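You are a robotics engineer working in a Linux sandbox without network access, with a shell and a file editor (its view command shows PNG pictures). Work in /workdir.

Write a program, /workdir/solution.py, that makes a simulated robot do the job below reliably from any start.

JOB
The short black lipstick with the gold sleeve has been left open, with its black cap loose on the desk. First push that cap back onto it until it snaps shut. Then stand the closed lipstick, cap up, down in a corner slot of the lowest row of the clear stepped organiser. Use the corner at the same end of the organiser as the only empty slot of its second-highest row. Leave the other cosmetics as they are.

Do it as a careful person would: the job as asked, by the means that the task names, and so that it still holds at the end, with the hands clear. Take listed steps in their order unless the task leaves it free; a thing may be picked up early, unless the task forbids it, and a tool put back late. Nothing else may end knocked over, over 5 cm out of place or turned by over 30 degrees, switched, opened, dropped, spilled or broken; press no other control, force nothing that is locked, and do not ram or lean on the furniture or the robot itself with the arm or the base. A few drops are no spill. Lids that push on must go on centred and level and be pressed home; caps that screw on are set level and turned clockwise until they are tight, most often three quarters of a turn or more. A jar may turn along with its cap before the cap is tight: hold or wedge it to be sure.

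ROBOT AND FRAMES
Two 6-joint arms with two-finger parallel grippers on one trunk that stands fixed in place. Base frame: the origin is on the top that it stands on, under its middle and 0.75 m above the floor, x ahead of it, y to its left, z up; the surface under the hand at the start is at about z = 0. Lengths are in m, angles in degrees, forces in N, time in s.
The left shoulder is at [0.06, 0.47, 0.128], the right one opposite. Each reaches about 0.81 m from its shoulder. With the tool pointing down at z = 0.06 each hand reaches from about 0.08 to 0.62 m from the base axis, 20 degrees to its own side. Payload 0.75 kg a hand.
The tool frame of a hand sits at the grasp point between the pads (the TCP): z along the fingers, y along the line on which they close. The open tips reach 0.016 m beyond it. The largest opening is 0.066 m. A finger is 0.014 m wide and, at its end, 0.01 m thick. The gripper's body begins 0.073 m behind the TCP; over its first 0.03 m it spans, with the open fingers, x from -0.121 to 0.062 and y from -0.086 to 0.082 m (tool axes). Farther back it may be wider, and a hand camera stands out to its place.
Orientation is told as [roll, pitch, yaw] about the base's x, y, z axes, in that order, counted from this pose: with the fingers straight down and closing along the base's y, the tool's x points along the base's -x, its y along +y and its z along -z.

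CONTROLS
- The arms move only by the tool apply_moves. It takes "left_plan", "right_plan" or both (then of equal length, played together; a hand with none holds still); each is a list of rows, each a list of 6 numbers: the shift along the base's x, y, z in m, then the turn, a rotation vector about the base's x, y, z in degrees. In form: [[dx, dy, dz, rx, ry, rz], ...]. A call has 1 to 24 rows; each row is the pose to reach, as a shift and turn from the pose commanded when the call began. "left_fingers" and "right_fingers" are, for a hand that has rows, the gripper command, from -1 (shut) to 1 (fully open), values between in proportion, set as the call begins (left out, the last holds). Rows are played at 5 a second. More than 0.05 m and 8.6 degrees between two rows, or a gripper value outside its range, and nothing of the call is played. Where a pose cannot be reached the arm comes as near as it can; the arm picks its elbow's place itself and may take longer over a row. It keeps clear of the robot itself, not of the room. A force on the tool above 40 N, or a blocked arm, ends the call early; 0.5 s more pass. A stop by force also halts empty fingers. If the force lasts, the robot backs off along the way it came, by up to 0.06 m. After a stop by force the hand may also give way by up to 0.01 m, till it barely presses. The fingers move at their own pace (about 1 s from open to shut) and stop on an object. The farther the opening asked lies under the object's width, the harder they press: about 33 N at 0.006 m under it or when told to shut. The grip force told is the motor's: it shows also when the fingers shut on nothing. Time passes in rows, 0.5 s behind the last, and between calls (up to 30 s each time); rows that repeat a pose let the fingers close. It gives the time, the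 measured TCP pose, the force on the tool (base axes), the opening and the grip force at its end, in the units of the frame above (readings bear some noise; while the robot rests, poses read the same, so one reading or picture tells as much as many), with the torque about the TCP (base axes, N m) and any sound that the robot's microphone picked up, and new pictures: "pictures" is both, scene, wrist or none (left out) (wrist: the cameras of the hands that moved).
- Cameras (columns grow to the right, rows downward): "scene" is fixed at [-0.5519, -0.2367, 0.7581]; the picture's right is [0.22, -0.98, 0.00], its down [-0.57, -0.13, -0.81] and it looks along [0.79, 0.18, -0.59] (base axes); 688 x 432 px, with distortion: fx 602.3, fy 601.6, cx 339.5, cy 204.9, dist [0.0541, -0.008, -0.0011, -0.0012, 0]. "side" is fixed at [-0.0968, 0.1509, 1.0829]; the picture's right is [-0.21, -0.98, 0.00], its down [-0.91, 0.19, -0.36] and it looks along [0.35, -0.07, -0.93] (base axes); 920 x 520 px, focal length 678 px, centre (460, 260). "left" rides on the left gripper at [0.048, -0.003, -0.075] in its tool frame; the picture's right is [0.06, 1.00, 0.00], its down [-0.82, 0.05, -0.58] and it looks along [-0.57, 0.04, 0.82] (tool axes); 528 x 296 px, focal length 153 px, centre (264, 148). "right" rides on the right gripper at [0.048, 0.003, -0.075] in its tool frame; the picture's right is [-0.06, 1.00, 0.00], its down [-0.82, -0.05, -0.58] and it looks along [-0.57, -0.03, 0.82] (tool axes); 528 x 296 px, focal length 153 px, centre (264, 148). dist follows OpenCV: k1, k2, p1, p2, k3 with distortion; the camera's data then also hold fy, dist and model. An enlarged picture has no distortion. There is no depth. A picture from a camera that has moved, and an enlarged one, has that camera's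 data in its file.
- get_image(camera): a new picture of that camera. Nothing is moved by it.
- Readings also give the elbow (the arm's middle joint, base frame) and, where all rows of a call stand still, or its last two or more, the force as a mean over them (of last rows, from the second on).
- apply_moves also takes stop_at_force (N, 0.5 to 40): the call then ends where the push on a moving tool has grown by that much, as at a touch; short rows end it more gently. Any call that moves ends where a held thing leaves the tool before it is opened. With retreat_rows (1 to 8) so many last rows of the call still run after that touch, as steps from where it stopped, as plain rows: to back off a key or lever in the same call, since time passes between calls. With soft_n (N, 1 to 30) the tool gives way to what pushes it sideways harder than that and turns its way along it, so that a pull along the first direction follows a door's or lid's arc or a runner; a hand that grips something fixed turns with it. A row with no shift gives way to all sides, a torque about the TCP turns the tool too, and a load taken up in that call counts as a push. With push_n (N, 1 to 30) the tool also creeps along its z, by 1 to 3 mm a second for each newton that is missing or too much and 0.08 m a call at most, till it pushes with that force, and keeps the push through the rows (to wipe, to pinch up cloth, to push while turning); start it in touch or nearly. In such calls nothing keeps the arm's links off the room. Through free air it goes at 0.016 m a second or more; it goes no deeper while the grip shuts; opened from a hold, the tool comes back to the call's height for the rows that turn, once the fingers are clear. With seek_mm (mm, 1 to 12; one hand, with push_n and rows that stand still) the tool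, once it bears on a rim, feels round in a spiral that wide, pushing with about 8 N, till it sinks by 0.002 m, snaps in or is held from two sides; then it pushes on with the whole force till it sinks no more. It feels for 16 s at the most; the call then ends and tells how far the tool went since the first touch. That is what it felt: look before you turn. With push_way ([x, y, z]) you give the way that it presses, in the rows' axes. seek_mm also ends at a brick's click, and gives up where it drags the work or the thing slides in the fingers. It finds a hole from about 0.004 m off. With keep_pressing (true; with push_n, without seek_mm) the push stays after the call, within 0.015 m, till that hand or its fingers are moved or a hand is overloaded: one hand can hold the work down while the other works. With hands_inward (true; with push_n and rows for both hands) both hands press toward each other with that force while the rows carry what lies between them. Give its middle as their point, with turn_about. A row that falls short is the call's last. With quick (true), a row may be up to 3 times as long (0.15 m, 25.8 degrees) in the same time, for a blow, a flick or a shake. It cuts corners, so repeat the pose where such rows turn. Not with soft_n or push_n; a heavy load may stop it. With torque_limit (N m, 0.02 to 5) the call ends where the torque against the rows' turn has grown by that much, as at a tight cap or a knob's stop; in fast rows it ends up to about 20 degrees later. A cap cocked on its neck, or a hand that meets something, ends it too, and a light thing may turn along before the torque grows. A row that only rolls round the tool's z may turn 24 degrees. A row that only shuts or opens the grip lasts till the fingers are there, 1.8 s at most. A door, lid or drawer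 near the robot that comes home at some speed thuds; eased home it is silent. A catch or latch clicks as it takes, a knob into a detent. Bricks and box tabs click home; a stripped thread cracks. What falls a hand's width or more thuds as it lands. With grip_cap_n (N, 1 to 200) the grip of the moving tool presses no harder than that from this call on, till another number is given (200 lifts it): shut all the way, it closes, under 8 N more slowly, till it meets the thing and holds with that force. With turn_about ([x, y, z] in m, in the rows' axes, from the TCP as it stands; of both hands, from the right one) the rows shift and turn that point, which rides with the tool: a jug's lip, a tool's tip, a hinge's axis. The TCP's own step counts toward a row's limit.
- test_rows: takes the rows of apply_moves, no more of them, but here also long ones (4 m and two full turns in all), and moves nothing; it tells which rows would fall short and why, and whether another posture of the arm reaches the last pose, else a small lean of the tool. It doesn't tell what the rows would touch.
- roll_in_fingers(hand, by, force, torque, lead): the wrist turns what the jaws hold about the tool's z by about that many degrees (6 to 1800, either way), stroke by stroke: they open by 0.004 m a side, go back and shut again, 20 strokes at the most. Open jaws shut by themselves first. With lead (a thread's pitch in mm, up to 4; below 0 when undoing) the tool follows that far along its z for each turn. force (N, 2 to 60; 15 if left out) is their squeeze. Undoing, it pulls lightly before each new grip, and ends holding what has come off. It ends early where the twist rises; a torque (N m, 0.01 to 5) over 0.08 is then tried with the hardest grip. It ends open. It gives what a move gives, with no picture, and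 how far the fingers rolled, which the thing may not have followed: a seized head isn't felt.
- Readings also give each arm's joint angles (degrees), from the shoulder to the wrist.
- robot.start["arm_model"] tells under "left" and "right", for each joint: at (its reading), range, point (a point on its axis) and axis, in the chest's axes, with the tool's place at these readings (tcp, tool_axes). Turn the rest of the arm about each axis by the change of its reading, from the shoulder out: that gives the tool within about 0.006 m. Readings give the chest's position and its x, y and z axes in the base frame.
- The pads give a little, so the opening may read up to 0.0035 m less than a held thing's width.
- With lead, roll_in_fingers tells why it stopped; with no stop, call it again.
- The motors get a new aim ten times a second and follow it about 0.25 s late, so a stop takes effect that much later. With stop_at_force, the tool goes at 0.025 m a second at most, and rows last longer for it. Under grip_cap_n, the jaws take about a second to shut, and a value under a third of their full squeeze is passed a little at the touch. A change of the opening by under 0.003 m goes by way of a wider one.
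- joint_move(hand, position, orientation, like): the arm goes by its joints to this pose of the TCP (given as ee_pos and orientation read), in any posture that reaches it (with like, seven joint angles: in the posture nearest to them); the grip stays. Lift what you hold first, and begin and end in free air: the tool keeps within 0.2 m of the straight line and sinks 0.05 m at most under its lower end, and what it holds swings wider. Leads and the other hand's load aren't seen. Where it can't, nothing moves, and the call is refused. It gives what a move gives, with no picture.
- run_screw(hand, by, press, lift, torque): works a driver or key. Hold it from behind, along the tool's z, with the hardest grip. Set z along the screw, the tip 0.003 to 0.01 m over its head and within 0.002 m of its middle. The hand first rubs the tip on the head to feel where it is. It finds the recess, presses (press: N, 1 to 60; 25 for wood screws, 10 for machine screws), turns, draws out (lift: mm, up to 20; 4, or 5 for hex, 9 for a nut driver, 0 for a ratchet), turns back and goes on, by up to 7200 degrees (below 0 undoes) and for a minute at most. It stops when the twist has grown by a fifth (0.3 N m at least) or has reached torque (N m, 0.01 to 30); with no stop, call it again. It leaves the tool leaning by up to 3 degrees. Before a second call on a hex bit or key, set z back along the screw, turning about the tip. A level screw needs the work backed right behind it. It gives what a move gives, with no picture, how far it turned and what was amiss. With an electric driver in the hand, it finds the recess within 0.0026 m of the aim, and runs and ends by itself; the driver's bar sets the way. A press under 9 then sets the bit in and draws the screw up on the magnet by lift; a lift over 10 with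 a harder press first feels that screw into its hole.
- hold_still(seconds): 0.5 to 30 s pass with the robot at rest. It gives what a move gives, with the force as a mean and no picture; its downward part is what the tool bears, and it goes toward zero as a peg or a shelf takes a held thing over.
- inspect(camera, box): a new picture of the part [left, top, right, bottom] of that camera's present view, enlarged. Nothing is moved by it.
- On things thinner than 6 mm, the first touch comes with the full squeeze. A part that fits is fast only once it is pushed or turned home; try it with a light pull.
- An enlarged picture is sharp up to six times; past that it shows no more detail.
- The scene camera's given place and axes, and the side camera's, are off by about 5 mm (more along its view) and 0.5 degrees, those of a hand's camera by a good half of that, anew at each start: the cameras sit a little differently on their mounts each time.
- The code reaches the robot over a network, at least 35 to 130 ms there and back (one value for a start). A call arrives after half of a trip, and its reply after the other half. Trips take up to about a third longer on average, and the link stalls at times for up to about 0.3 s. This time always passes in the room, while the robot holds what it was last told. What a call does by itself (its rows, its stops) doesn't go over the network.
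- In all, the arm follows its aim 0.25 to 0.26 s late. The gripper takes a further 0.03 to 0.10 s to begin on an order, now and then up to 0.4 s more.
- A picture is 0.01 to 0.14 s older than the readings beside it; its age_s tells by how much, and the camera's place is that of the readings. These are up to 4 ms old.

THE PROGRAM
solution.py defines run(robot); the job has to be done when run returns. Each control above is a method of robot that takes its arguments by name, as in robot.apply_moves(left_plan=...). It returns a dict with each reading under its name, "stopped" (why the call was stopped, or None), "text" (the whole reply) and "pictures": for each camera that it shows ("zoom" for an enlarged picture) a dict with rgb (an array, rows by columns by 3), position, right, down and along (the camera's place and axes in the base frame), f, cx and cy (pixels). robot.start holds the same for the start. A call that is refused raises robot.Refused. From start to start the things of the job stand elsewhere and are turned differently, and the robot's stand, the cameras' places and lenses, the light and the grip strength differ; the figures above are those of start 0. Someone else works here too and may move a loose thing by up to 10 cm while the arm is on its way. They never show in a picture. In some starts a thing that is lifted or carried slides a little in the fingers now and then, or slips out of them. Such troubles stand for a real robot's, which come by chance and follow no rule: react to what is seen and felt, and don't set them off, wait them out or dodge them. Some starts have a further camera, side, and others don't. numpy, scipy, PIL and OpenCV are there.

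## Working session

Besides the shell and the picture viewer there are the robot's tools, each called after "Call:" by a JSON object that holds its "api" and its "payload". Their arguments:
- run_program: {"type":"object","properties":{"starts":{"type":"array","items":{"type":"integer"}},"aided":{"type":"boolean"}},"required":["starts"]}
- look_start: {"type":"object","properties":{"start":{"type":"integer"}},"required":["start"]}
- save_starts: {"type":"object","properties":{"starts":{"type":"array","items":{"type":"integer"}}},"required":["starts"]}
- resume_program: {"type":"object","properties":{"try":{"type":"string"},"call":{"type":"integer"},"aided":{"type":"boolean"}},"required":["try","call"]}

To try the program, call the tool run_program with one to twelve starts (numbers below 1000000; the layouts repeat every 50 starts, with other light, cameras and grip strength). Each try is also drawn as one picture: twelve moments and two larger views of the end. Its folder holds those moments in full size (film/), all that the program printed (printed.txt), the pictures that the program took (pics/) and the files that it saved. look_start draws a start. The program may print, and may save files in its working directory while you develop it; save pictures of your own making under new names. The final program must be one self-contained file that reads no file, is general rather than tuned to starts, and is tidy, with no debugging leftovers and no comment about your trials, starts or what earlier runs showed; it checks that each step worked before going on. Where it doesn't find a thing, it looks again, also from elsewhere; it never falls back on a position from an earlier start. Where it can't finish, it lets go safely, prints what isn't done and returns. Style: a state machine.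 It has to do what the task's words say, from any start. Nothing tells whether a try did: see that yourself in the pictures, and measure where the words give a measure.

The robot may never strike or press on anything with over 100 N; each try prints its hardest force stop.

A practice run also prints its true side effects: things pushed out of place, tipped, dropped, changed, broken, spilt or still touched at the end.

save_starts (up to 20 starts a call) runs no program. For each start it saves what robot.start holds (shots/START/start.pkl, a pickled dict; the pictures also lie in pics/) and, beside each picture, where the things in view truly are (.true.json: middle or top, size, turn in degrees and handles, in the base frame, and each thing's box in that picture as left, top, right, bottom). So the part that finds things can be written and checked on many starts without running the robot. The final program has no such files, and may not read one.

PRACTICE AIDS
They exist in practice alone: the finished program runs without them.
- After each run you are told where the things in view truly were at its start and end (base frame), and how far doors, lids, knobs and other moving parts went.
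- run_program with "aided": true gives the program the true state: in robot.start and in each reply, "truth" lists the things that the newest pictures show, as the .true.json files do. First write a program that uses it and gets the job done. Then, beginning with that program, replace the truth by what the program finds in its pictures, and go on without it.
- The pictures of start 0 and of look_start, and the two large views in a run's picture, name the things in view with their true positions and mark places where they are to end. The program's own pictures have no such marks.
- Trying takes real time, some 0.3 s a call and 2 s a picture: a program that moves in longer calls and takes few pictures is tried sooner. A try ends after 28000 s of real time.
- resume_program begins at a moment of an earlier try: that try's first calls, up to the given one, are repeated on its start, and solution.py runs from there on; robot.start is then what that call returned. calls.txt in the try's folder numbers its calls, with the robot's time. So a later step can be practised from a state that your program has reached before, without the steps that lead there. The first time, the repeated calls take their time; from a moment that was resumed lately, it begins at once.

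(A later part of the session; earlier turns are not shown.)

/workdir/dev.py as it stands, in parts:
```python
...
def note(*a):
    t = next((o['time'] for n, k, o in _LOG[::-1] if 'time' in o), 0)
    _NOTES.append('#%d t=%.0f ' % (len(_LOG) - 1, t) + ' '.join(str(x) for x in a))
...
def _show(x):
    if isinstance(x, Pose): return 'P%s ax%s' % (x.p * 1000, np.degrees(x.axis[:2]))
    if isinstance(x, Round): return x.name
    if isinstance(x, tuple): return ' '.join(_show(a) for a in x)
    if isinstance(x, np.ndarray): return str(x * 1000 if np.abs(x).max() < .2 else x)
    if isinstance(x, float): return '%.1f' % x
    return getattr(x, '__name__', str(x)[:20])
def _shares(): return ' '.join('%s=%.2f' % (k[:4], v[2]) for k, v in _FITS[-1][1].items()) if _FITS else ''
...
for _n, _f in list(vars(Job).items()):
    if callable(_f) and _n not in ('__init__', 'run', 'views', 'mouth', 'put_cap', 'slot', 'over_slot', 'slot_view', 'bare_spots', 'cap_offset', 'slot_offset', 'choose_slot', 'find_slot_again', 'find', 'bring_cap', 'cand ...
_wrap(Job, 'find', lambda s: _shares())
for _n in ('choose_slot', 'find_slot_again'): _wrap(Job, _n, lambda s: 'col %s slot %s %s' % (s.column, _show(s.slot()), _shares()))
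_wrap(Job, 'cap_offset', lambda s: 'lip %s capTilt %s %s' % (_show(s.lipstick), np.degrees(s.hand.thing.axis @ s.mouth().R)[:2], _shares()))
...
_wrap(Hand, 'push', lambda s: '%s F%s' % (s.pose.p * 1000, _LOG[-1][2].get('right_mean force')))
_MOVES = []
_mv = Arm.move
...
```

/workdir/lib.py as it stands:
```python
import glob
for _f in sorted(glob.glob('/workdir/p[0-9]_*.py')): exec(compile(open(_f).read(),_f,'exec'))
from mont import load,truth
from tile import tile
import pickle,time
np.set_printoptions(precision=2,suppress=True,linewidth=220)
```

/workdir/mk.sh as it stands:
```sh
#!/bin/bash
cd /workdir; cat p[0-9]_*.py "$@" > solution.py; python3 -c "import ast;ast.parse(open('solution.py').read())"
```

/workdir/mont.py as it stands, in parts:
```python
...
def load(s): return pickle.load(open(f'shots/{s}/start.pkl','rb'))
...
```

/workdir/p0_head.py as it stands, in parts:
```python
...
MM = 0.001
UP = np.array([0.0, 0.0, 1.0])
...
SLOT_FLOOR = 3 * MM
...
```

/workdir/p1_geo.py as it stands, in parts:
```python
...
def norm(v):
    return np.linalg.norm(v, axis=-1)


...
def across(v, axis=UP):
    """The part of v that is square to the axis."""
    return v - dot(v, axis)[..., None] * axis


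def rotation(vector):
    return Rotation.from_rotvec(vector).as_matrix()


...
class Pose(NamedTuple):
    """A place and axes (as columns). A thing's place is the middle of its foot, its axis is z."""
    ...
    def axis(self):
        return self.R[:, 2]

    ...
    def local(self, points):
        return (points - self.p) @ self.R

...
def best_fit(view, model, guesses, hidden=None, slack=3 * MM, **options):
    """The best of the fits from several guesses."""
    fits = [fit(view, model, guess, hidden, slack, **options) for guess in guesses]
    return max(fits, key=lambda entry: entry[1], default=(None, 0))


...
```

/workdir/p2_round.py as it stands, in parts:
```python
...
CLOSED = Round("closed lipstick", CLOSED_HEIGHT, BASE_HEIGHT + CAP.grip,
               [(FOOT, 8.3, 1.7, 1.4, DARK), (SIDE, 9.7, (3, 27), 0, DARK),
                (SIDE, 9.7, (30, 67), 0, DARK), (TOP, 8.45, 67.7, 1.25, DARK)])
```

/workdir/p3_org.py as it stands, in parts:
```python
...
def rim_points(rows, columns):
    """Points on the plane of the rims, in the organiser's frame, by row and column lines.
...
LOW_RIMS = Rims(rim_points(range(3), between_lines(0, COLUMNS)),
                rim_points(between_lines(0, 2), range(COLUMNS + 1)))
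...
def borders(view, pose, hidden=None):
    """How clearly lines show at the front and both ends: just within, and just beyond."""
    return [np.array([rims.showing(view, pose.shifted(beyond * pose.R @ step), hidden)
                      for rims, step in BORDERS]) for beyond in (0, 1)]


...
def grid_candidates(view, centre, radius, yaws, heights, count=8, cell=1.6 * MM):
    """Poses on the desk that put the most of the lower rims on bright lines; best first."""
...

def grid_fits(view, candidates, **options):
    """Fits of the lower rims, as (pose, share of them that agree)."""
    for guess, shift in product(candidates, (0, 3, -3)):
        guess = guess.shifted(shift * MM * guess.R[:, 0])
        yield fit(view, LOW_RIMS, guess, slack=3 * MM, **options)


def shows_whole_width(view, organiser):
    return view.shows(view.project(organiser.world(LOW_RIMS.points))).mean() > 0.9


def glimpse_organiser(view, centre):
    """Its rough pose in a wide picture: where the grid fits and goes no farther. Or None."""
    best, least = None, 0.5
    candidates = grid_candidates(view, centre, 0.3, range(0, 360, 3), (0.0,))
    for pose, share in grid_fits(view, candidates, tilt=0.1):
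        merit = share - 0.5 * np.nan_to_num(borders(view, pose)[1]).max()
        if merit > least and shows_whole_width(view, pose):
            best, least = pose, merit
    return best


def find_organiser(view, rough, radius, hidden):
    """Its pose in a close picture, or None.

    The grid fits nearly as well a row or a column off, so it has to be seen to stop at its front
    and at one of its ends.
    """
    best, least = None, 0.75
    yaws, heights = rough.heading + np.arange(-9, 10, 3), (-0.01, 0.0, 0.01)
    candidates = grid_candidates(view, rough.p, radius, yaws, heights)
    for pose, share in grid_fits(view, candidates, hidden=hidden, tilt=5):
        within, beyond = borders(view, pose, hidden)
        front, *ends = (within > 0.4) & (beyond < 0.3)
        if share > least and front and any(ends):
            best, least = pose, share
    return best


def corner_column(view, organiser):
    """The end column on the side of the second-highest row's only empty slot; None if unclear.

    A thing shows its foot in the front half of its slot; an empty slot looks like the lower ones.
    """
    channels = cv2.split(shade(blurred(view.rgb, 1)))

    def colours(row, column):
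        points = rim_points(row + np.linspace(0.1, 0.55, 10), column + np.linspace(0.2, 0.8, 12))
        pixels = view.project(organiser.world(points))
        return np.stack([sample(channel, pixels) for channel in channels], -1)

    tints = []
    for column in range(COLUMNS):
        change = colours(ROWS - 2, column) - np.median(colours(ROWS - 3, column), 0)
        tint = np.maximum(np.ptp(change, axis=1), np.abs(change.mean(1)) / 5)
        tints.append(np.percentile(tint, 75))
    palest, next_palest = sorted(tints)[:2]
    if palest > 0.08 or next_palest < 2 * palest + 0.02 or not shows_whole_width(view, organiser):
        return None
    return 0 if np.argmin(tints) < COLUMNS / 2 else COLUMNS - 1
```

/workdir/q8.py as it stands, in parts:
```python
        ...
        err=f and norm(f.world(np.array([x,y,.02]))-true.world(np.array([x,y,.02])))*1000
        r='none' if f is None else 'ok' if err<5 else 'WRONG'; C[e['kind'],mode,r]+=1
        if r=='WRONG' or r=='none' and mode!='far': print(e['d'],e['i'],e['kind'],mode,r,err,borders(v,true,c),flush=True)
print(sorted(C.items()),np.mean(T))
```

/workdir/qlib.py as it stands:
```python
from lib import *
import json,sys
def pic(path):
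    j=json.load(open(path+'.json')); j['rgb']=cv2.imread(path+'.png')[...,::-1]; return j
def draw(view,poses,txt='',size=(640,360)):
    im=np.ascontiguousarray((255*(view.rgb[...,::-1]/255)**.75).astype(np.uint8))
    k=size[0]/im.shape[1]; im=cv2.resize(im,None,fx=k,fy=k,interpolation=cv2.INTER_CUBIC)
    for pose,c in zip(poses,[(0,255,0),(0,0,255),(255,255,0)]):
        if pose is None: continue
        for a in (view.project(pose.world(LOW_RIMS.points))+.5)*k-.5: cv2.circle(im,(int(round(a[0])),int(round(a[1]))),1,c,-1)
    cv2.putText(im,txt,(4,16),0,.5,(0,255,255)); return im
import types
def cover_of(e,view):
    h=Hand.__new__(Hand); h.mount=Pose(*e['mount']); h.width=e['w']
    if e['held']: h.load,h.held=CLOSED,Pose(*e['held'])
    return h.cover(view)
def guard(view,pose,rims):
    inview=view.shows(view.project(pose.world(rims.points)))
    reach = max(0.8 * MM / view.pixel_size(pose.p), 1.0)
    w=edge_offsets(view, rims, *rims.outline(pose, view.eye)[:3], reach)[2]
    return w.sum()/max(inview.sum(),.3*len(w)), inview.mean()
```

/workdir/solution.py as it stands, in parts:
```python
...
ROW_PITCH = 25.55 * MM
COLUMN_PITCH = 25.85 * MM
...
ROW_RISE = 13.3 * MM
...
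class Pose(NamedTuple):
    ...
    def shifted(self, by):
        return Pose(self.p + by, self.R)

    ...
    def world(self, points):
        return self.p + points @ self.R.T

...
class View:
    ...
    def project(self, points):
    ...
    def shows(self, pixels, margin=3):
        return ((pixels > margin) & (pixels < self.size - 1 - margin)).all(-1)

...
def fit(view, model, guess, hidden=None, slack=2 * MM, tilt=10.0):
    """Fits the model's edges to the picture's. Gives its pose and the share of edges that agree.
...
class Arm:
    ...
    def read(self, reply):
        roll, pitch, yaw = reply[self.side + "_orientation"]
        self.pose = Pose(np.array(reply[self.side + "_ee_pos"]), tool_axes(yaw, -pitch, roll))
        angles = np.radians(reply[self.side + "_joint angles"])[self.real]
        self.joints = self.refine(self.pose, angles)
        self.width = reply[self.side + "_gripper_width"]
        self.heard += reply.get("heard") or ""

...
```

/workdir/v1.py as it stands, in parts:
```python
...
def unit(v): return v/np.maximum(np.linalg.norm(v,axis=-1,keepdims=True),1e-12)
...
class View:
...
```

```bash
cd /workdir && cat > q9.py <<'E'
from qlib import *
import warnings; warnings.simplefilter('ignore')
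E=pickle.load(open('sightviews.pkl','rb')); rng=np.random.default_rng(5)
want={('026_start29',5),('034_start204',65),('027_start158',68),('034_start202',4),('036_start219',7),('036_start219',72),('036_start212',61)}
for e in E:
    if (e['d'],e['i']) not in want: continue
    v=View(e['pic']); c=cover_of(e,v); x,y,_=rim_points(.5,e['col']+.5)[0]
    cands=[Pose(e['slot']-rotation(np.radians(a)*UP)@[x,y,SLOT_FLOOR],rotation(np.radians(a)*UP)) for a in (-4,-1,2,5)]
    true,sh=best_fit(v,LOW_RIMS,cands,c,slack=4*MM,tilt=5); print(e['d'],e['i'],true.p*1000,true.heading,np.degrees(true.axis[:2]),sh); n=0
    for t in range(8):
        k=Pose(true.p+rng.uniform(-1,1,3)*[.012,.012,.008],rotation(np.radians(rng.uniform(-5,5))*UP)@true.R); r=.05 if e['kind']=='choose_slot' else .03
        if find_organiser(v,k,r,c) is None:
            n+=1
            if n>1: continue
            print('  known off',true.local(k.p)*1000,k.heading-true.heading)
            C=grid_candidates(v,k.p,r,k.heading+np.arange(-9,10,3),(-.01,0,.01))
            for g in C:
                F=list(grid_fits(v,[g],hidden=c,tilt=5)); p,s=max(F,key=lambda a:a[1])
                print('    ',true.local(g.p)*1000,'%.1f'%(g.heading-true.heading),'->',true.local(p.p)*1000,'%.2f'%s,*borders(v,p,c))
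    print('  misses',n,'of 8')
E
python3 q9.py
```

```text
026_start29 5 [ 347.24 -125.81    7.63] 4.13514560362072 [0.7  3.14] 0.9875
  known off [-0.84 11.11  6.96] 3.44231037608741
     [27.35 -0.02 -3.2 ] 3.4 -> [15.38  0.08  7.37] 0.82 [0.78 0.66 0.56] [0.35 0.08 0.  ]
     [21.04  3.1   6.88] 0.4 -> [15.22  0.1   7.51] 0.81 [0.77 0.63 0.56] [0.35 0.13 0.  ]
     [13.11  2.63 -3.29] 0.4 -> [10.14  0.15  4.55] 0.64 [0.52 0.45 0.57] [0.21 0.05 0.  ]
     [ 20.79 -22.51   5.49] 0.4 -> [ 15.12 -25.71   7.51] 0.72 [0.66 0.13 0.62] [0.31 0.11 0.56]
     [ -4.93 -24.89  -5.06] 3.4 -> [-10.94 -25.7   -5.93] 0.58 [0.3  0.15 0.46] [0.03 0.   0.47]
     [26.01 25.71 -1.84] 3.4 -> [15.37 25.92  7.47] 0.69 [0.66 0.56 0.  ] [0.32 0.66 0.01]
     [ 28.81 -24.15  -4.48] 0.4 -> [ 15.33 -25.72   7.28] 0.73 [0.67 0.13 0.62] [0.31 0.11 0.56]
     [-4.56  2.32 -3.59] 0.4 -> [-3.72  0.07 -2.65] 0.63 [0.89 0.56 0.53] [0.03 0.06 0.05]
  misses 2 of 8
027_start158 68 [ 339.28 -163.33   -4.18] 7.5093517465723725 [-0.99  0.54] 0.9565217391304348
  known off [-10.3   11.91  -6.33] 3.4492680147361003
     [3.3  3.56 3.36] 0.4 -> [ 0.63  4.6  -1.08] 0.57 [0.44 0.72 0.5 ] [0.03 0.14  nan]
     [ 3.47 29.36  3.66] 0.4 -> [-0.17 25.96  0.08] 0.98 [ 1.  1. nan] [ nan 0.71  nan]
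     [-22.49   3.73   3.77] -5.6 -> [-23.77  -0.54 -14.15] 0.83 [0.   0.67  nan] [ nan 0.02  nan]
     [-9.81  2.06  3.55] -2.6 -> [-10.4   -0.47  -2.57] 0.80 [0.46 0.57  nan] [ nan 0.02  nan]
     [-12.6   29.86   3.92] -5.6 -> [-10.25  25.44  -2.91] 0.83 [0.5  0.66  nan] [ nan 0.54  nan]
     [-27.92  23.81   4.1 ] 0.4 -> [-25.65  26.08 -12.59] 0.90 [ nan 0.79  nan] [nan 0.7 nan]
     [  3.55 -19.06   3.1 ] -2.6 -> [  0.44 -20.41  -0.81] 0.53 [0.33 0.24 0.57] [0.05 0.07 0.5 ]
     [-20.81   6.93 -16.22] 0.4 -> [-25.25   7.61 -14.47] 0.61 [0.12 0.54  nan] [ nan 0.15  nan]
  misses 1 of 8
034_start202 4 [ 333.34 -115.44    6.19] 1.9691543019126658 [ 4.34 -0.35] 0.9
  known off [ 9.4  -4.42  8.59] -3.1232505976548124
     [27.86 -0.3  -0.07] -0.1 -> [20.43  0.04  9.32] 0.60 [0.66 0.47 0.46] [0.45 0.   0.03]
     [ 26.98 -25.88   0.08] -0.1 -> [ 20.7  -25.92   9.08] 0.50 [0.56 0.   0.47] [0.4  0.07 0.46]
     [27.14 25.34 -0.35] -0.1 -> [20.53 25.94  9.27] 0.52 [0.56 0.47 0.03] [0.38 0.47 0.  ]
     [54.21 -1.13 11.96] -0.1 -> [41.69  0.02 21.05] 0.62 [0.68 0.48 0.37] [0.63 0.   0.02]
     [ 26.11 -51.47   0.24] -0.1 -> [ 15.54 -51.74   6.63] 0.54 [0.52 0.05 0.6 ] [0.24 0.17 0.57]
     [ 53.33 -26.71  12.11] -0.1 -> [ 41.72 -25.92  20.93] 0.57 [0.58 0.   0.48] [0.57 0.   0.38]
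     [38.32  1.01 10.74] -3.1 -> [27.54  0.   12.36] 0.91 [0.95 0.98 0.82] [0.48 0.01 0.02]
     [53.55 26.11 11.67] -0.1 -> [41.88 25.89 20.88] 0.56 [0.58 0.38 0.02] [0.53 0.48 0.  ]
  misses 1 of 8
034_start204 65 [ 330.21 -117.53   -6.64] 1.4577165905484475 [-0.28 -0.03] 0.968503937007874
  misses 0 of 8
036_start212 61 [ 343.73 -119.46   -5.63] 4.2933391025345236 [-1.49  0.97] 0.9541284403669725
  misses 0 of 8
036_start219 7 [ 327.75 -107.08    9.05] 1.181234013495622 [ 1.69 -1.09] 0.9875
  misses 0 of 8
036_start219 72 [ 328.74 -105.67    8.51] 1.8313659078949798 [ 2.38 -1.96] 0.9453125
  known off [-5.69  0.13  6.53] -2.9850507191851827
     [15.49 -0.86 -2.59] -3.0 -> [14.9  -0.8   9.13] 0.61 [0.64  nan 0.17] [0.41 0.   0.  ]
     [ 13.07 -26.39  -1.78] -3.0 -> [  8.4 -26.4   6.7] 0.48 [0.43 0.01 0.54] [0.18 0.08 0.57]
     [16.3  24.71 -3.46] -3.0 -> [ 9.17 25.39  5.58] 0.50 [0.56 0.45 0.  ] [0.27 0.25  nan]
     [21.37 -3.9   7.77] -3.0 -> [24.09 -5.84  3.54] 0.20 [0.1   nan 0.08] [0.14 0.17 0.14]
     [22.19 21.67  6.9 ] -3.0 -> [15.35 19.71  8.84] 0.26 [0.17 0.21 0.  ] [0.01 0.29  nan]
     [ 20.61 -27.87   8.59] -3.0 -> [ 14.39 -26.57   9.89] 0.65 [0.61 0.01 0.52] [0.32 0.08 0.48]
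     [-3.79 -3.47 -3.28] -6.0 -> [ 0.28 -7.36 -0.02] 0.36 [0.16 0.17 0.29] [0.   0.04 0.2 ]
     [ -6.16 -27.4   -2.52] -6.0 -> [-13.01 -27.49  -0.31] 0.58 [0.4  0.31 0.37] [0.15 0.   0.14]
  misses 2 of 8
```

```bash
cd /workdir && python3 - <<'E'
s=open('p3_org.py').read()
a=s.index('def grid_fits'); b=s.index('def corner_column')
s=s[:a]+'''def shows_whole_width(view, organiser):
    return view.shows(view.project(organiser.world(LOW_RIMS.points))).mean() > 0.9


def glimpse_organiser(view, centre):
    """Its rough pose in a wide picture: where the grid fits and goes no farther. Or None."""
    best, least = None, 0.5
    candidates = grid_candidates(view, centre, 0.3, range(0, 360, 3), (0.0,))
    for guess, shift in product(candidates, (0, 3, -3)):
        guess = guess.shifted(shift * MM * guess.R[:, 0])
        pose, share = fit(view, LOW_RIMS, guess, slack=3 * MM, tilt=0.1)
        merit = share - 0.5 * np.nan_to_num(borders(view, pose)[1]).max()
        if merit > least and shows_whole_width(view, pose):
            best, least = pose, merit
    return best


def find_organiser(view, rough, radius, hidden):
    """Its pose in a close picture, or None.

    The grid fits nearly as well when slid along its own lines, so such slides are tried, and it
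    has to be seen to stop at its front and at one of its ends.
    """
    yaws, heights = rough.heading + np.arange(-9, 10, 3), (-0.01, 0.0, 0.01)
    candidates = grid_candidates(view, rough.p, radius, yaws, heights)
    first, _ = best_fit(view, LOW_RIMS, candidates, hidden, tilt=5)
    rows = sorted(np.arange(-8, 9) / 5, key=lambda row: (row % 1 > 0, abs(row)))
    best, least = None, 0.8
    for row, column in product(rows, (0, -1, 1, -2, 2)) if first else ():
        slide = first.R @ [row * ROW_PITCH, column * COLUMN_PITCH, row * ROW_RISE]
        pose, share = fit(view, LOW_RIMS, first.shifted(slide), hidden, slack=3 * MM, tilt=5)
        within, beyond = borders(view, pose, hidden)
        front, *ends = (within > 0.4) & (beyond < 0.28)
        if share > least and front and any(ends):
            best, least = pose, share
        if least > 0.9:
            break
    return best


'''+s[b:]
open('p3_org.py','w').write(s)
E
./mk.sh; awk 'length>100' solution.py
sed -i "s/if r=='WRONG' or r=='none' and mode!='far'/if r=='WRONG' or r=='none' and mode!='far' and not np.isnan(borders(v,true,c)[1][0])/; s/C\[e\['kind'\],mode,r\]+=1/C[e['kind'],mode,r]+=1; M.append(err or 0)/; s/T=\[\]/T=[]; M=[]/; s/np.mean(T))/np.mean(T),np.max(T),np.sort(M)[-8:])/" q8.py
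(OMP_NUM_THREADS=1 timeout 570 python3 q8.py 0 > q8_0.txt 2>&1 & OMP_NUM_THREADS=1 timeout 570 python3 q8.py 1 > q8_1.txt 2>&1; wait); cat q8_0.txt q8_1.txt
```

```text
[(('choose_slot', 'far', 'ok'), 13), (('choose_slot', 'near', 'ok'), 13), (('choose_slot', 'row', 'ok'), 13), (('find_slot_again', 'far', 'none'), 5), (('find_slot_again', 'far', 'ok'), 51), (('find_slot_again', 'near', 'none'), 4), (('find_slot_again', 'near', 'ok'), 52), (('find_slot_again', 'row', 'none'), 4), (('find_slot_again', 'row', 'ok'), 52)] 0.7126237958309173 3.8756705569999994 [2.91 3.23 3.56 4.   4.   4.23 4.3  4.37]
029_start171 4 choose_slot far WRONG 5.08980525080587 [array([0.78, 0.8 , 0.84], dtype=float32), array([0.01, 0.07, 0.  ], dtype=float32)]
[(('choose_slot', 'far', 'WRONG'), 1), (('choose_slot', 'far', 'ok'), 49), (('choose_slot', 'near', 'ok'), 50), (('choose_slot', 'row', 'ok'), 50), (('find_slot_again', 'far', 'none'), 7), (('find_slot_again', 'far', 'ok'), 49), (('find_slot_again', 'near', 'none'), 3), (('find_slot_again', 'near', 'ok'), 53), (('find_slot_again', 'row', 'none'), 3), (('find_slot_again', 'row', 'ok'), 53)] 0.8034068234905659 4.44466685 [4.3  4.36 4.38 4.79 4.79 4.86 4.9  5.09]
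```

```bash
cd /workdir && python3 - <<'E'
s=open('dev.py').read()
s=s.replace("'choose_slot', 'find_slot_again', 'find',","'choose_slot', 'survey', 'before_slot', 'find',")
s=s.replace("for _n in ('choose_slot', 'find_slot_again'): _wrap","for _n in ('choose_slot',): _wrap")
s=s.replace("_MOVES = []","""_fo = find_organiser
def find_organiser(view, rough, radius, hidden):
    t = _time.process_time(); r = _fo(view, rough, radius, hidden)
    if r is None: note('find_organiser NONE', _shares())
    else:
        with np.printoptions(precision=2): note('find_organiser', _show(r), 'shift', (r.p - rough.p) * 1000, _shares(), *borders(view, r, hidden), '%.1fs' % (_time.process_time() - t))
    return r
_fit2 = fit
def fit(view, model, guess, *a, **k):
    pose, share = _fit2(view, model, guess, *a, **k)
    if model is CLOSED and k == dict(slack=4 * MM): note('END FIT', guess.local(pose.p) * 1000, 'off %.1f' % (1000 * norm(across(pose.p - guess.p, unit(guess.p - view.eye)))), 'share %.2f' % share)
    return pose, share
_MOVES = []""")
open('dev.py','w').write(s)
E
./mk.sh dev.py; rm -f runs/0[012]*/log.pkl; df -h . | tail -1
```

```text
/dev/vda        252G  3.5G   78G   5% /
```

Call:
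{"api": "run_program", "payload": {"starts": [40,90,79,153,188,212]}}

```text
start 40: the program ran to its end; ended at 310 s after 190 calls; force stops 0; side effects: none; picture: runs/039_start40/film.png
truly, at the start (base frame, m): black lipstick middle [0.007, -0.244, 0.014], turned -180.0 degrees; front row sixth slot top [0.3, -0.18, 0.003], turned -89.0 degrees; white charger plug middle [0.523, 0.494, 0.087], turned -131.0 degrees; canister lid middle [0.444, 0.618, 0.108], turned -30.0 degrees; lamp head middle [0.5, 0.62, 0.153], turned to -0.1 degrees (shut -15.0, open 50.0); sweet tub lid middle [0.401, -0.58, 0.109], turned -128.0 degrees; white charger cord middle [0.448, 0.566, 0.039]; clear green box lid middle [0.542, 0.434, 0.073], turned to -0.0 degrees (shut 0.0, open 115.0); yellow lamb figure middle [0.476, 0.424, 0.026], turned -55.0 degrees; clear jar lid middle [0.534, 0.497, 0.055], turned -90.0 degrees; mint pen cap middle [0.516, 0.321, 0.13], turned -59.0 degrees; plastic sticker wallet middle [0.303, 0.474, 0.014], turned -72.0 degrees; round hamster figure middle [0.496, 0.354, 0.048], turned -62.0 degrees; red and white canister middle [0.444, 0.618, 0.056], turned -30.0 degrees; green-capped pen cap middle [0.502, 0.292, 0.123], turned -59.0 degrees; black sunglasses middle [0.498, -0.431, 0.094], turned -98.0 degrees
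truly, at the end (base frame, m): black lipstick middle [0.026, -0.215, 0.014], turned 176.0 degrees; front row sixth slot top [0.3, -0.18, 0.003], turned -89.0 degrees; white charger plug middle [0.523, 0.494, 0.087], turned -131.0 degrees; canister lid middle [0.444, 0.618, 0.108], turned -30.0 degrees; lamp head middle [0.5, 0.62, 0.153], turned to -0.1 degrees (shut -15.0, open 50.0); white charger cord middle [0.448, 0.566, 0.039]; clear green box lid middle [0.542, 0.434, 0.073], turned to -0.0 degrees (shut 0.0, open 115.0); yellow lamb figure middle [0.476, 0.424, 0.026], turned -55.0 degrees; clear jar lid middle [0.534, 0.497, 0.055], turned -90.0 degrees; mint pen cap middle [0.516, 0.321, 0.13], turned -59.0 degrees; plastic sticker wallet middle [0.303, 0.474, 0.014], turned -72.0 degrees; round hamster figure middle [0.496, 0.354, 0.048], turned -62.0 degrees; red and white canister middle [0.444, 0.618, 0.056], turned -30.0 degrees; green-capped pen cap middle [0.502, 0.292, 0.123], turned -59.0 degrees; colourful sticker magazine middle [0.301, 0.415, 0.006], turned -87.0 degrees; purple exercise book middle [0.28, 0.442, 0.01], turned -85.0 degrees
truly, parts that move: lamp head turns from -15 (shut) to 50 (open) degrees: -0.1 at the start, -0.1 to -0.1 on the way, -0.1 at the end; clear green box lid turns from 0 (shut) to 115 (open) degrees: -0 at the start, -0 to -0 on the way, -0 at the end; black lipstick sleeve turns from 0 (shut) to 300 (open) degrees: -0 at the start, -0 to 2.9 on the way, 2.7 at the end; black lipstick bullet slides from 0 (shut) to 14 (open) mm: -0 at the start, -0 to 0.1 on the way, 0.1 at the end
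carry: the organiser is not where it was
carry: the organiser is not where it was
carry: the organiser is not where it was
carry: the organiser is not where it was
carry: the organiser is not where it was
Not done: the lipstick is capped, but not in its slot.

start 90: the program ran to its end; ended at 130 s after 100 calls; force stops 0; side effects: none; picture: runs/039_start90/film.png
truly, at the start (base frame, m): black lipstick middle [0.007, -0.244, 0.014], turned -180.0 degrees; front row sixth slot top [0.3, -0.18, 0.003], turned -89.0 degrees; white charger plug middle [0.523, 0.494, 0.087], turned -131.0 degrees; canister lid middle [0.444, 0.618, 0.108], turned -30.0 degrees; lamp head middle [0.5, 0.62, 0.153], turned to -0.1 degrees (shut -15.0, open 50.0); white charger cord middle [0.448, 0.566, 0.039]; clear green box lid middle [0.542, 0.434, 0.073], turned to -0.0 degrees (shut 0.0, open 115.0); yellow lamb figure middle [0.476, 0.424, 0.026], turned -55.0 degrees; clear jar lid middle [0.534, 0.497, 0.055], turned -90.0 degrees; mint pen cap middle [0.516, 0.321, 0.13], turned -59.0 degrees; plastic sticker wallet middle [0.303, 0.474, 0.014], turned -72.0 degrees; short black pen cap middle [0.531, 0.325, 0.123], turned -58.0 degrees; round hamster figure middle [0.496, 0.354, 0.048], turned -62.0 degrees; red and white canister middle [0.444, 0.618, 0.056], turned -30.0 degrees; green-capped pen cap middle [0.502, 0.292, 0.123], turned -59.0 degrees; sweet tub lid middle [0.401, -0.58, 0.109], turned -128.0 degrees
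truly, at the end (base frame, m): black lipstick middle [0.301, -0.178, 0.017], turned 151.0 degrees; front row sixth slot top [0.3, -0.18, 0.003], turned -89.0 degrees; white charger plug middle [0.523, 0.494, 0.087], turned -131.0 degrees; canister lid middle [0.444, 0.618, 0.108], turned -30.0 degrees; lamp head middle [0.5, 0.62, 0.153], turned to -0.1 degrees (shut -15.0, open 50.0); white charger cord middle [0.448, 0.566, 0.039]; clear green box lid middle [0.542, 0.434, 0.073], turned to -0.0 degrees (shut 0.0, open 115.0); yellow lamb figure middle [0.476, 0.424, 0.026], turned -55.0 degrees; clear jar lid middle [0.534, 0.497, 0.055], turned -90.0 degrees; mint pen cap middle [0.516, 0.321, 0.13], turned -59.0 degrees; plastic sticker wallet middle [0.303, 0.474, 0.014], turned -72.0 degrees; short black pen cap middle [0.531, 0.325, 0.123], turned -58.0 degrees; round hamster figure middle [0.496, 0.354, 0.048], turned -62.0 degrees; red and white canister middle [0.444, 0.618, 0.056], turned -30.0 degrees; green-capped pen cap middle [0.502, 0.292, 0.123], turned -59.0 degrees; colourful sticker magazine middle [0.301, 0.415, 0.006], turned -87.0 degrees
truly, parts that move: lamp head turns from -15 (shut) to 50 (open) degrees: -0.1 at the start, -0.1 to -0.1 on the way, -0.1 at the end; clear green box lid turns from 0 (shut) to 115 (open) degrees: -0 at the start, -0 to -0 on the way, -0 at the end; black lipstick sleeve turns from 0 (shut) to 300 (open) degrees: -0 at the start, -0 to 0.5 on the way, -0 at the end; black lipstick bullet slides from 0 (shut) to 14 (open) mm: -0 at the start, -0 to -0 on the way, -0 at the end
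Done: the lipstick is capped and stands in the corner slot.

start 79: the program ran to its end; ended at 125 s after 83 calls; force stops 0; side effects: none; picture: runs/039_start79/film.png
truly, at the start (base frame, m): black lipstick middle [0.114, -0.13, 0.014], turned 154.0 degrees; front row sixth slot top [0.35, -0.18, 0.003], turned -89.0 degrees; square dusty pink lip gloss wand middle [0.401, -0.051, 0.079], turned -90.0 degrees; square mauve-pink lip gloss wand middle [0.401, -0.077, 0.078], turned -90.0 degrees; beige square lip gloss wand middle [0.427, -0.05, 0.103], turned -90.0 degrees; plum lip gloss wand middle [0.427, -0.072, 0.103], turned -90.0 degrees; black-capped rosewood lip gloss wand middle [0.401, -0.105, 0.078], turned -90.0 degrees; dark teal lip gloss wand middle [0.427, -0.097, 0.103], turned -90.0 degrees; lilac lip gloss wand middle [0.268, -0.033, 0.009], turned -6.0 degrees; coral lip gloss wand middle [0.299, -0.044, 0.007], turned 4.0 degrees; black-capped terracotta lip gloss wand middle [0.402, -0.131, 0.078], turned -90.0 degrees; square dusty pink lip gloss middle [0.401, -0.051, 0.054], turned -90.0 degrees; sweet tub lid middle [0.451, -0.58, 0.109], turned -128.0 degrees; lilac lip gloss middle [0.266, -0.055, 0.008], turned -6.0 degrees; red and white lipstick middle [0.237, -0.031, 0.01], turned 174.0 degrees; pink rosette lip gloss wand middle [0.427, -0.124, 0.102], turned -90.0 degrees
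truly, at the end (base frame, m): black lipstick middle [0.352, -0.18, 0.017], turned 145.0 degrees; front row sixth slot top [0.351, -0.18, 0.003], turned -89.0 degrees; cream jar lid middle [0.298, -0.573, 0.05], turned -115.0 degrees; purple exercise book middle [0.33, 0.442, 0.01], turned -85.0 degrees; plastic sticker wallet middle [0.353, 0.474, 0.014], turned -72.0 degrees; colourful sticker magazine middle [0.351, 0.415, 0.006], turned -87.0 degrees; sweet tub lid middle [0.451, -0.58, 0.109], turned -128.0 degrees; lower puzzle magazine middle [0.343, 0.419, 0.002], turned -87.0 degrees; powder compact catch middle [0.378, -0.497, 0.01], slid to -0.0 (shut 0.0, open 0.002); powder compact lid middle [0.4, -0.516, 0.025], turned to 0.1 degrees (shut 0.0, open 100.0); green mouse mat middle [0.412, -0.414, 0.001], turned -93.0 degrees; yellow lip gloss middle [0.328, -0.278, 0.011], turned -102.0 degrees; white cream jar middle [0.298, -0.573, 0.027], turned -115.0 degrees; yellow lip gloss wand middle [0.349, -0.282, 0.011], turned -102.0 degrees; pink piglet powder compact middle [0.4, -0.516, 0.008], turned -132.0 degrees; black sunglasses middle [0.548, -0.431, 0.094], turned -98.0 degrees
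truly, parts that move: powder compact lid turns from 0 (shut) to 100 (open) degrees: 0.1 at the start, 0.1 to 0.1 on the way, 0.1 at the end; powder compact catch slides from 0 (shut) to 2 (open) mm: -0 at the start, -0 to -0 on the way, -0 at the end; black lipstick sleeve turns from 0 (shut) to 300 (open) degrees: -0 at the start, -0 to -0 on the way, -0 at the end; black lipstick bullet slides from 0 (shut) to 14 (open) mm: -0 at the start, -0 to -0 on the way, -0 at the end
Done: the lipstick is capped and stands in the corner slot.

start 153: the program ran to its end; ended at 159 s after 249 calls; force stops 0; side effects: none; picture: runs/039_start153/film.png
truly, at the start (base frame, m): black lipstick middle [0.078, -0.111, 0.014], turned 53.0 degrees; front row sixth slot top [0.3, -0.18, 0.003], turned -89.0 degrees; canister lid middle [0.444, 0.618, 0.108], turned -30.0 degrees; white charger plug middle [0.523, 0.494, 0.087], turned -131.0 degrees; lamp head middle [0.5, 0.62, 0.153], turned to -0.1 degrees (shut -15.0, open 50.0); white charger cord middle [0.448, 0.566, 0.039]; clear green box lid middle [0.542, 0.434, 0.073], turned to -0.0 degrees (shut 0.0, open 115.0); clear jar lid middle [0.534, 0.497, 0.055], turned -90.0 degrees; yellow lamb figure middle [0.476, 0.424, 0.026], turned -55.0 degrees; mint pen cap middle [0.516, 0.321, 0.13], turned -59.0 degrees; plastic sticker wallet middle [0.303, 0.474, 0.014], turned -72.0 degrees; short black pen cap middle [0.531, 0.325, 0.123], turned -58.0 degrees; red and white canister middle [0.444, 0.618, 0.056], turned -30.0 degrees; round hamster figure middle [0.496, 0.354, 0.048], turned -62.0 degrees; green-capped pen cap middle [0.502, 0.292, 0.123], turned -59.0 degrees; colourful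 sticker magazine middle [0.301, 0.415, 0.006], turned -87.0 degrees
truly, at the end (base frame, m): black lipstick middle [0.3, -0.181, 0.017], turned 23.0 degrees; front row sixth slot top [0.3, -0.18, 0.003], turned -89.0 degrees; canister lid middle [0.444, 0.618, 0.108], turned -30.0 degrees; white charger plug middle [0.523, 0.494, 0.087], turned -131.0 degrees; lamp head middle [0.5, 0.62, 0.153], turned to -0.1 degrees (shut -15.0, open 50.0); white charger cord middle [0.448, 0.566, 0.039]; clear green box lid middle [0.542, 0.434, 0.073], turned to -0.0 degrees (shut 0.0, open 115.0); clear jar lid middle [0.534, 0.497, 0.055], turned -90.0 degrees; yellow lamb figure middle [0.476, 0.424, 0.026], turned -55.0 degrees; mint pen cap middle [0.516, 0.321, 0.13], turned -59.0 degrees; plastic sticker wallet middle [0.303, 0.474, 0.014], turned -72.0 degrees; short black pen cap middle [0.531, 0.325, 0.123], turned -58.0 degrees; red and white canister middle [0.444, 0.618, 0.056], turned -30.0 degrees; round hamster figure middle [0.496, 0.354, 0.048], turned -62.0 degrees; green-capped pen cap middle [0.502, 0.292, 0.123], turned -59.0 degrees; colourful sticker magazine middle [0.301, 0.415, 0.006], turned -87.0 degrees
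truly, parts that move: lamp head turns from -15 (shut) to 50 (open) degrees: -0.1 at the start, -0.1 to -0.1 on the way, -0.1 at the end; clear green box lid turns from 0 (shut) to 115 (open) degrees: -0 at the start, -0 to -0 on the way, -0 at the end; black lipstick sleeve turns from 0 (shut) to 300 (open) degrees: -0 at the start, -0 to 0.6 on the way, -0 at the end; black lipstick bullet slides from 0 (shut) to 14 (open) mm: -0 at the start, -0 to -0 on the way, -0 at the end
Done: the lipstick is capped and stands in the corner slot.

start 188: the program ran to its end; ended at 147 s after 122 calls; force stops 0; side effects: none; picture: runs/039_start188/film.png
truly, at the start (base frame, m): black lipstick middle [0.016, -0.103, 0.014], turned 116.0 degrees; front row sixth slot top [0.3, -0.18, 0.003], turned -89.0 degrees; white charger plug middle [0.523, 0.494, 0.087], turned -131.0 degrees; canister lid middle [0.444, 0.618, 0.108], turned -30.0 degrees; lamp head middle [0.5, 0.62, 0.153], turned to -0.1 degrees (shut -15.0, open 50.0); white charger cord middle [0.448, 0.566, 0.039]; clear green box lid middle [0.542, 0.434, 0.073], turned to -0.0 degrees (shut 0.0, open 115.0); clear jar lid middle [0.534, 0.497, 0.055], turned -90.0 degrees; yellow lamb figure middle [0.476, 0.424, 0.026], turned -55.0 degrees; mint pen cap middle [0.516, 0.321, 0.13], turned -59.0 degrees; plastic sticker wallet middle [0.303, 0.474, 0.014], turned -72.0 degrees; short black pen cap middle [0.531, 0.325, 0.123], turned -58.0 degrees; red and white canister middle [0.444, 0.618, 0.056], turned -30.0 degrees; round hamster figure middle [0.496, 0.354, 0.048], turned -62.0 degrees; green-capped pen cap middle [0.502, 0.292, 0.123], turned -59.0 degrees; colourful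 sticker magazine middle [0.301, 0.415, 0.006], turned -87.0 degrees
truly, at the end (base frame, m): black lipstick middle [0.3, -0.18, 0.017], turned 86.0 degrees; front row sixth slot top [0.3, -0.18, 0.003], turned -89.0 degrees; white charger plug middle [0.523, 0.494, 0.087], turned -131.0 degrees; canister lid middle [0.444, 0.618, 0.108], turned -30.0 degrees; lamp head middle [0.5, 0.62, 0.153], turned to -0.1 degrees (shut -15.0, open 50.0); white charger cord middle [0.448, 0.566, 0.039]; clear green box lid middle [0.542, 0.434, 0.073], turned to -0.0 degrees (shut 0.0, open 115.0); clear jar lid middle [0.534, 0.497, 0.055], turned -90.0 degrees; yellow lamb figure middle [0.476, 0.424, 0.026], turned -55.0 degrees; mint pen cap middle [0.516, 0.321, 0.13], turned -59.0 degrees; plastic sticker wallet middle [0.303, 0.474, 0.014], turned -72.0 degrees; short black pen cap middle [0.531, 0.325, 0.123], turned -58.0 degrees; red and white canister middle [0.444, 0.618, 0.056], turned -30.0 degrees; round hamster figure middle [0.496, 0.354, 0.048], turned -62.0 degrees; green-capped pen cap middle [0.502, 0.292, 0.123], turned -59.0 degrees; colourful sticker magazine middle [0.301, 0.415, 0.006], turned -87.0 degrees
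truly, parts that move: lamp head turns from -15 (shut) to 50 (open) degrees: -0.1 at the start, -0.1 to -0.1 on the way, -0.1 at the end; clear green box lid turns from 0 (shut) to 115 (open) degrees: -0 at the start, -0 to -0 on the way, -0 at the end; black lipstick sleeve turns from 0 (shut) to 300 (open) degrees: -0 at the start, -0 to 1.1 on the way, 1 at the end; black lipstick bullet slides from 0 (shut) to 14 (open) mm: -0 at the start, -0 to -0 on the way, 0 at the end
Done: the lipstick is capped and stands in the corner slot.

start 212: the program ran to its end; ended at 115 s after 84 calls; force stops 0; side effects: none; picture: runs/039_start212/film.png
truly, at the start (base frame, m): black lipstick middle [0.161, -0.154, 0.014], turned -80.0 degrees; front row sixth slot top [0.35, -0.18, 0.003], turned -89.0 degrees; plastic sticker wallet middle [0.353, 0.475, 0.014], turned -72.0 degrees; canister lid middle [0.494, 0.618, 0.108], turned -30.0 degrees; purple exercise book middle [0.33, 0.442, 0.01], turned -85.0 degrees; colourful sticker magazine middle [0.351, 0.415, 0.006], turned -87.0 degrees; lower puzzle magazine middle [0.343, 0.419, 0.002], turned -87.0 degrees; white charger cord middle [0.498, 0.567, 0.039]; white charger plug middle [0.572, 0.494, 0.087], turned -131.0 degrees; lamp head middle [0.55, 0.62, 0.153], turned to -0.1 degrees (shut -15.0, open 50.0); yellow lamb figure middle [0.526, 0.424, 0.026], turned -55.0 degrees; mint pen cap middle [0.566, 0.321, 0.13], turned -59.0 degrees; red and white canister middle [0.494, 0.618, 0.056], turned -30.0 degrees; clear green box lid middle [0.592, 0.434, 0.073], turned to -0.0 degrees (shut 0.0, open 115.0); clear jar lid middle [0.584, 0.497, 0.055], turned -90.0 degrees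; round hamster figure middle [0.546, 0.354, 0.048], turned -62.0 degrees
truly, at the end (base frame, m): black lipstick middle [0.351, -0.179, 0.017], turned -79.0 degrees; front row sixth slot top [0.351, -0.179, 0.003], turned -89.0 degrees; plastic sticker wallet middle [0.353, 0.475, 0.014], turned -72.0 degrees; canister lid middle [0.494, 0.618, 0.108], turned -30.0 degrees; purple exercise book middle [0.33, 0.442, 0.01], turned -85.0 degrees; colourful sticker magazine middle [0.351, 0.415, 0.006], turned -87.0 degrees; lower puzzle magazine middle [0.343, 0.419, 0.002], turned -87.0 degrees; white charger cord middle [0.498, 0.567, 0.039]; white charger plug middle [0.572, 0.494, 0.087], turned -131.0 degrees; lamp head middle [0.55, 0.62, 0.153], turned to -0.1 degrees (shut -15.0, open 50.0); yellow lamb figure middle [0.526, 0.424, 0.026], turned -55.0 degrees; mint pen cap middle [0.566, 0.321, 0.13], turned -59.0 degrees; red and white canister middle [0.494, 0.618, 0.056], turned -30.0 degrees; clear green box lid middle [0.592, 0.434, 0.073], turned to -0.0 degrees (shut 0.0, open 115.0); clear jar lid middle [0.584, 0.497, 0.055], turned -90.0 degrees; round hamster figure middle [0.546, 0.354, 0.048], turned -62.0 degrees
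truly, parts that move: lamp head turns from -15 (shut) to 50 (open) degrees: -0.1 at the start, -0.1 to -0.1 on the way, -0.1 at the end; clear green box lid turns from 0 (shut) to 115 (open) degrees: -0 at the start, -0 to -0 on the way, -0 at the end; black lipstick sleeve turns from 0 (shut) to 300 (open) degrees: -0 at the start, -0 to 3.8 on the way, 3.8 at the end; black lipstick bullet slides from 0 (shut) to 14 (open) mm: -0 at the start, -0 to 0.2 on the way, 0.2 at the end
Done: the lipstick is capped and stands in the corner slot.
```

```bash
cd /workdir && for s in 40 90 79 153 188 212; do echo == $s; grep -E "find_organiser|END FIT|SETBACK" runs/039_start$s/notes.txt | cut -c1-210 | head -9; done; grep -n -E "measure_load|slot_offset" runs/039_start40/notes.txt | sed -n 4,10p | cut -c1-200; ls runs/039_start40
```

```text
== 40
#5 t=13 find_organiser P[ 279.01 -113.66    1.94] ax[-3.15 -0.65] shift [-2.07 -2.52  1.64] org=0.93 [0.82 0.82 0.83] [0.02 0.04 0.01] 0.6s
#105 t=106 find_organiser P[ 266.37 -116.97    3.37] ax[7.48 0.95] shift [-12.64  -3.31   1.43] org=0.95 [1.   1.   0.99] [0.12 0.06 0.  ] 0.6s
#108 t=109 find_organiser NONE org=0.96
#108 t=109 SETBACK in carry : the organiser is not where it was | org=0.96
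#114 t=121 find_organiser P[ 278.73 -113.64    2.36] ax[-2.72 -0.24] shift [-1.23 -2.54  1.19] org=0.92 [0.84 0.85 0.82] [0.04 0.05 0.01] 0.5s
#117 t=125 find_organiser P[ 265.97 -117.35    2.59] ax[7.72 1.19] shift [-12.76  -3.7    0.23] org=0.98 [1.   1.   0.99] [0.08 0.09 0.  ] 0.6s
#120 t=128 find_organiser NONE org=0.95
#120 t=128 SETBACK in carry : the organiser is not where it was | org=0.95
#127 t=150 find_organiser P[ 278.57 -113.88    2.41] ax[-2.54 -0.21] shift [-2.16 -2.79  1.74] org=0.94 [0.72 0.79 0.83] [0.06 0.04 0.  ] 0.6s
== 90
#4 t=12 find_organiser P[ 277.92 -115.37   -1.12] ax[-1.97 -0.71] shift [-10.07   5.19  -0.75] org=0.94 [0.86 0.81 0.78] [0.06 0.03 0.  ] 0.4s
#75 t=94 find_organiser P[ 270.05 -115.08    1.45] ax[ 5.24 -1.15] shift [-7.88  0.3   2.57] org=0.92 [1.   0.95 1.  ] [0.04 0.01 0.  ] 0.4s
#78 t=97 find_organiser P[ 273.57 -114.39    3.43] ax[ 4.26 -1.84] shift [3.52 0.68 1.98] org=0.96 [0.94 0.68 1.  ] [0.02 0.01  nan] 0.5s
#99 t=125 find_organiser P[ 278.3  -115.58   -0.49] ax[-1.61 -1.01] shift [ 3.78  1.04 -5.53] org=0.91 [0.79 0.45 0.89] [0.08 0.09 0.  ] 0.4s
#99 t=125 END FIT [ 1.9 -0.6 -3.5] off 1.0 share 0.79
== 79
#7 t=20 find_organiser P[ 357.06 -126.21    4.54] ax[0.86 2.73] shift [ 15.73 -11.91   2.5 ] org=0.96 [0.92 0.96 0.83] [0.01 0.04 0.  ] 0.8s
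#59 t=87 find_organiser P[ 354.46 -131.53   -2.33] ax[-3.95  3.13] shift [-2.6  -5.32 -6.87] org=0.96 [0.93 1.   0.89] [0.04 0.01 0.  ] 0.4s
#62 t=90 find_organiser P[ 346.98 -125.81   -0.97] ax[0.6  2.35] shift [-7.48  5.72  1.36] org=0.97 [0.89 0.71 1.  ] [0.12 0.    nan] 0.5s
#82 t=119 find_organiser P[ 357.34 -126.33    3.69] ax[1.33 2.89] shift [15.1 -2.6  5.9] org=0.91 [0.89 0.44 0.96] [0.04 0.07 0.02] 0.5s
#82 t=119 END FIT [ 4.5 -1.   0.1] off 4.2 share 0.90
== 153
#4 t=10 find_organiser P[286.13 -96.93   4.16] ax[ 2.85 -2.03] shift [ 2.8  11.47  3.69] org=0.96 [0.91 0.91 0.76] [0.03 0.02 0.  ] 0.6s
#223 t=120 find_organiser P[283.08 -98.18   4.2 ] ax[ 3.83 -2.63] shift [-3.05 -1.25  0.04] org=0.93 [0.96  nan 0.95] [0.01 0.   0.  ] 0.4s
#226 t=123 find_organiser P[ 281.31 -101.36    4.08] ax[ 3.3  -2.31] shift [-1.77 -3.18 -0.12] org=0.94 [0.9  0.67 1.  ] [0.04 0.03  nan] 0.4s
#248 t=154 find_organiser P[290.44 -96.72  -0.13] ax[-4.31 -2.54] shift [12.22  7.87 -5.1 ] org=0.91 [0.85 0.52 0.89] [0.08 0.02 0.  ] 0.4s
#248 t=154 END FIT [-0.5 -2.7 -4.7] off 2.4 share 0.81
== 188
#4 t=11 find_organiser P[ 282.62 -106.04   -0.08] ax[ 5.19 -2.33] shift [ 5.58 19.08  7.91] org=0.95 [0.9  0.82 0.85] [0.03 0.01 0.  ] 0.6s
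#102 t=110 find_organiser P[ 288.13 -106.1    -1.08] ax[ 4.14 -3.37] shift [ 5.51 -0.06 -1.  ] org=0.93 [0.96  nan 0.93] [0.03 0.   0.  ] 0.6s
#105 t=114 find_organiser P[ 288.57 -107.56    0.47] ax[ 4.08 -3.08] shift [ 0.44 -1.46  1.55] org=0.93 [0.95 0.94 0.98] [0.05 0.    nan] 0.3s
#121 t=141 find_organiser P[ 286.52 -104.03   -3.85] ax[-1.88 -2.04] shift [-2.67  5.63 -5.97] org=0.92 [0.89 0.52 0.89] [0.03 0.03 0.  ] 0.6s
#121 t=141 END FIT [ 1.1 -2.3 -0.9] off 2.1 share 0.78
== 212
#5 t=12 find_organiser P[ 352.1  -118.53    1.7 ] ax[1.26 1.42] shift [ 19.53 -22.92   3.41] org=0.99 [0.98 0.96 1.  ] [0.01 0.02 0.02] 0.5s
#62 t=79 find_organiser P[ 352.94 -121.89   -5.04] ax[-4.95  1.03] shift [ 0.84 -3.36 -6.74] org=0.96 [0.91 0.88 0.9 ] [0.03 0.02 0.  ] 0.4s
#65 t=82 find_organiser P[ 343.01 -116.79   -1.93] ax[1.08 0.58] shift [-9.93  5.1   3.11] org=0.95 [0.93 0.82 1.  ] [0.12 0.    nan] 0.4s
#83 t=109 find_organiser P[ 352.08 -119.41    0.09] ax[1.2  1.32] shift [13.58 -2.91  4.98] org=0.92 [0.92 0.52 1.  ] [0.01 0.04 0.  ] 0.6s
#83 t=109 END FIT [ 5.1 -1.3 -1.1] off 4.2 share 0.91
39:#104 t=106 measure_load -> None held P[25.5 -1.1 55. ] ax[-23.8   0.6] w=18.7 clos=0.92
41:#107 t=109 measure_load -> None held P[25.7 -1.1 55.9] ax[-25.7   0.7] w=18.7 clos=0.92
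44:#110 t=113 measure_load -> None held P[25.7 -1.1 56.1] ax[-26.    0.7] w=18.7 clos=0.96
50:#116 t=125 measure_load -> None held P[25.5 -1.  55. ] ax[-23.8   0.5] w=18.7 clos=0.91
52:#119 t=128 measure_load -> None held P[25.6 -1.  56. ] ax[-25.7   0.5] w=18.7 clos=0.96
55:#122 t=132 measure_load -> None held P[25.7 -0.9 56.1] ax[-25.9   0.5] w=18.7 clos=0.96
61:#129 t=154 measure_load -> None held P[25.6 -0.9 55.1] ax[-24.    0.3] w=18.7 clos=0.93
calls.txt
film
film.png
fits0.png
fits1.png
fits2.png
fits3.png
log.pkl
moves.pkl
notes.txt
pics
printed.txt
solution.py
```

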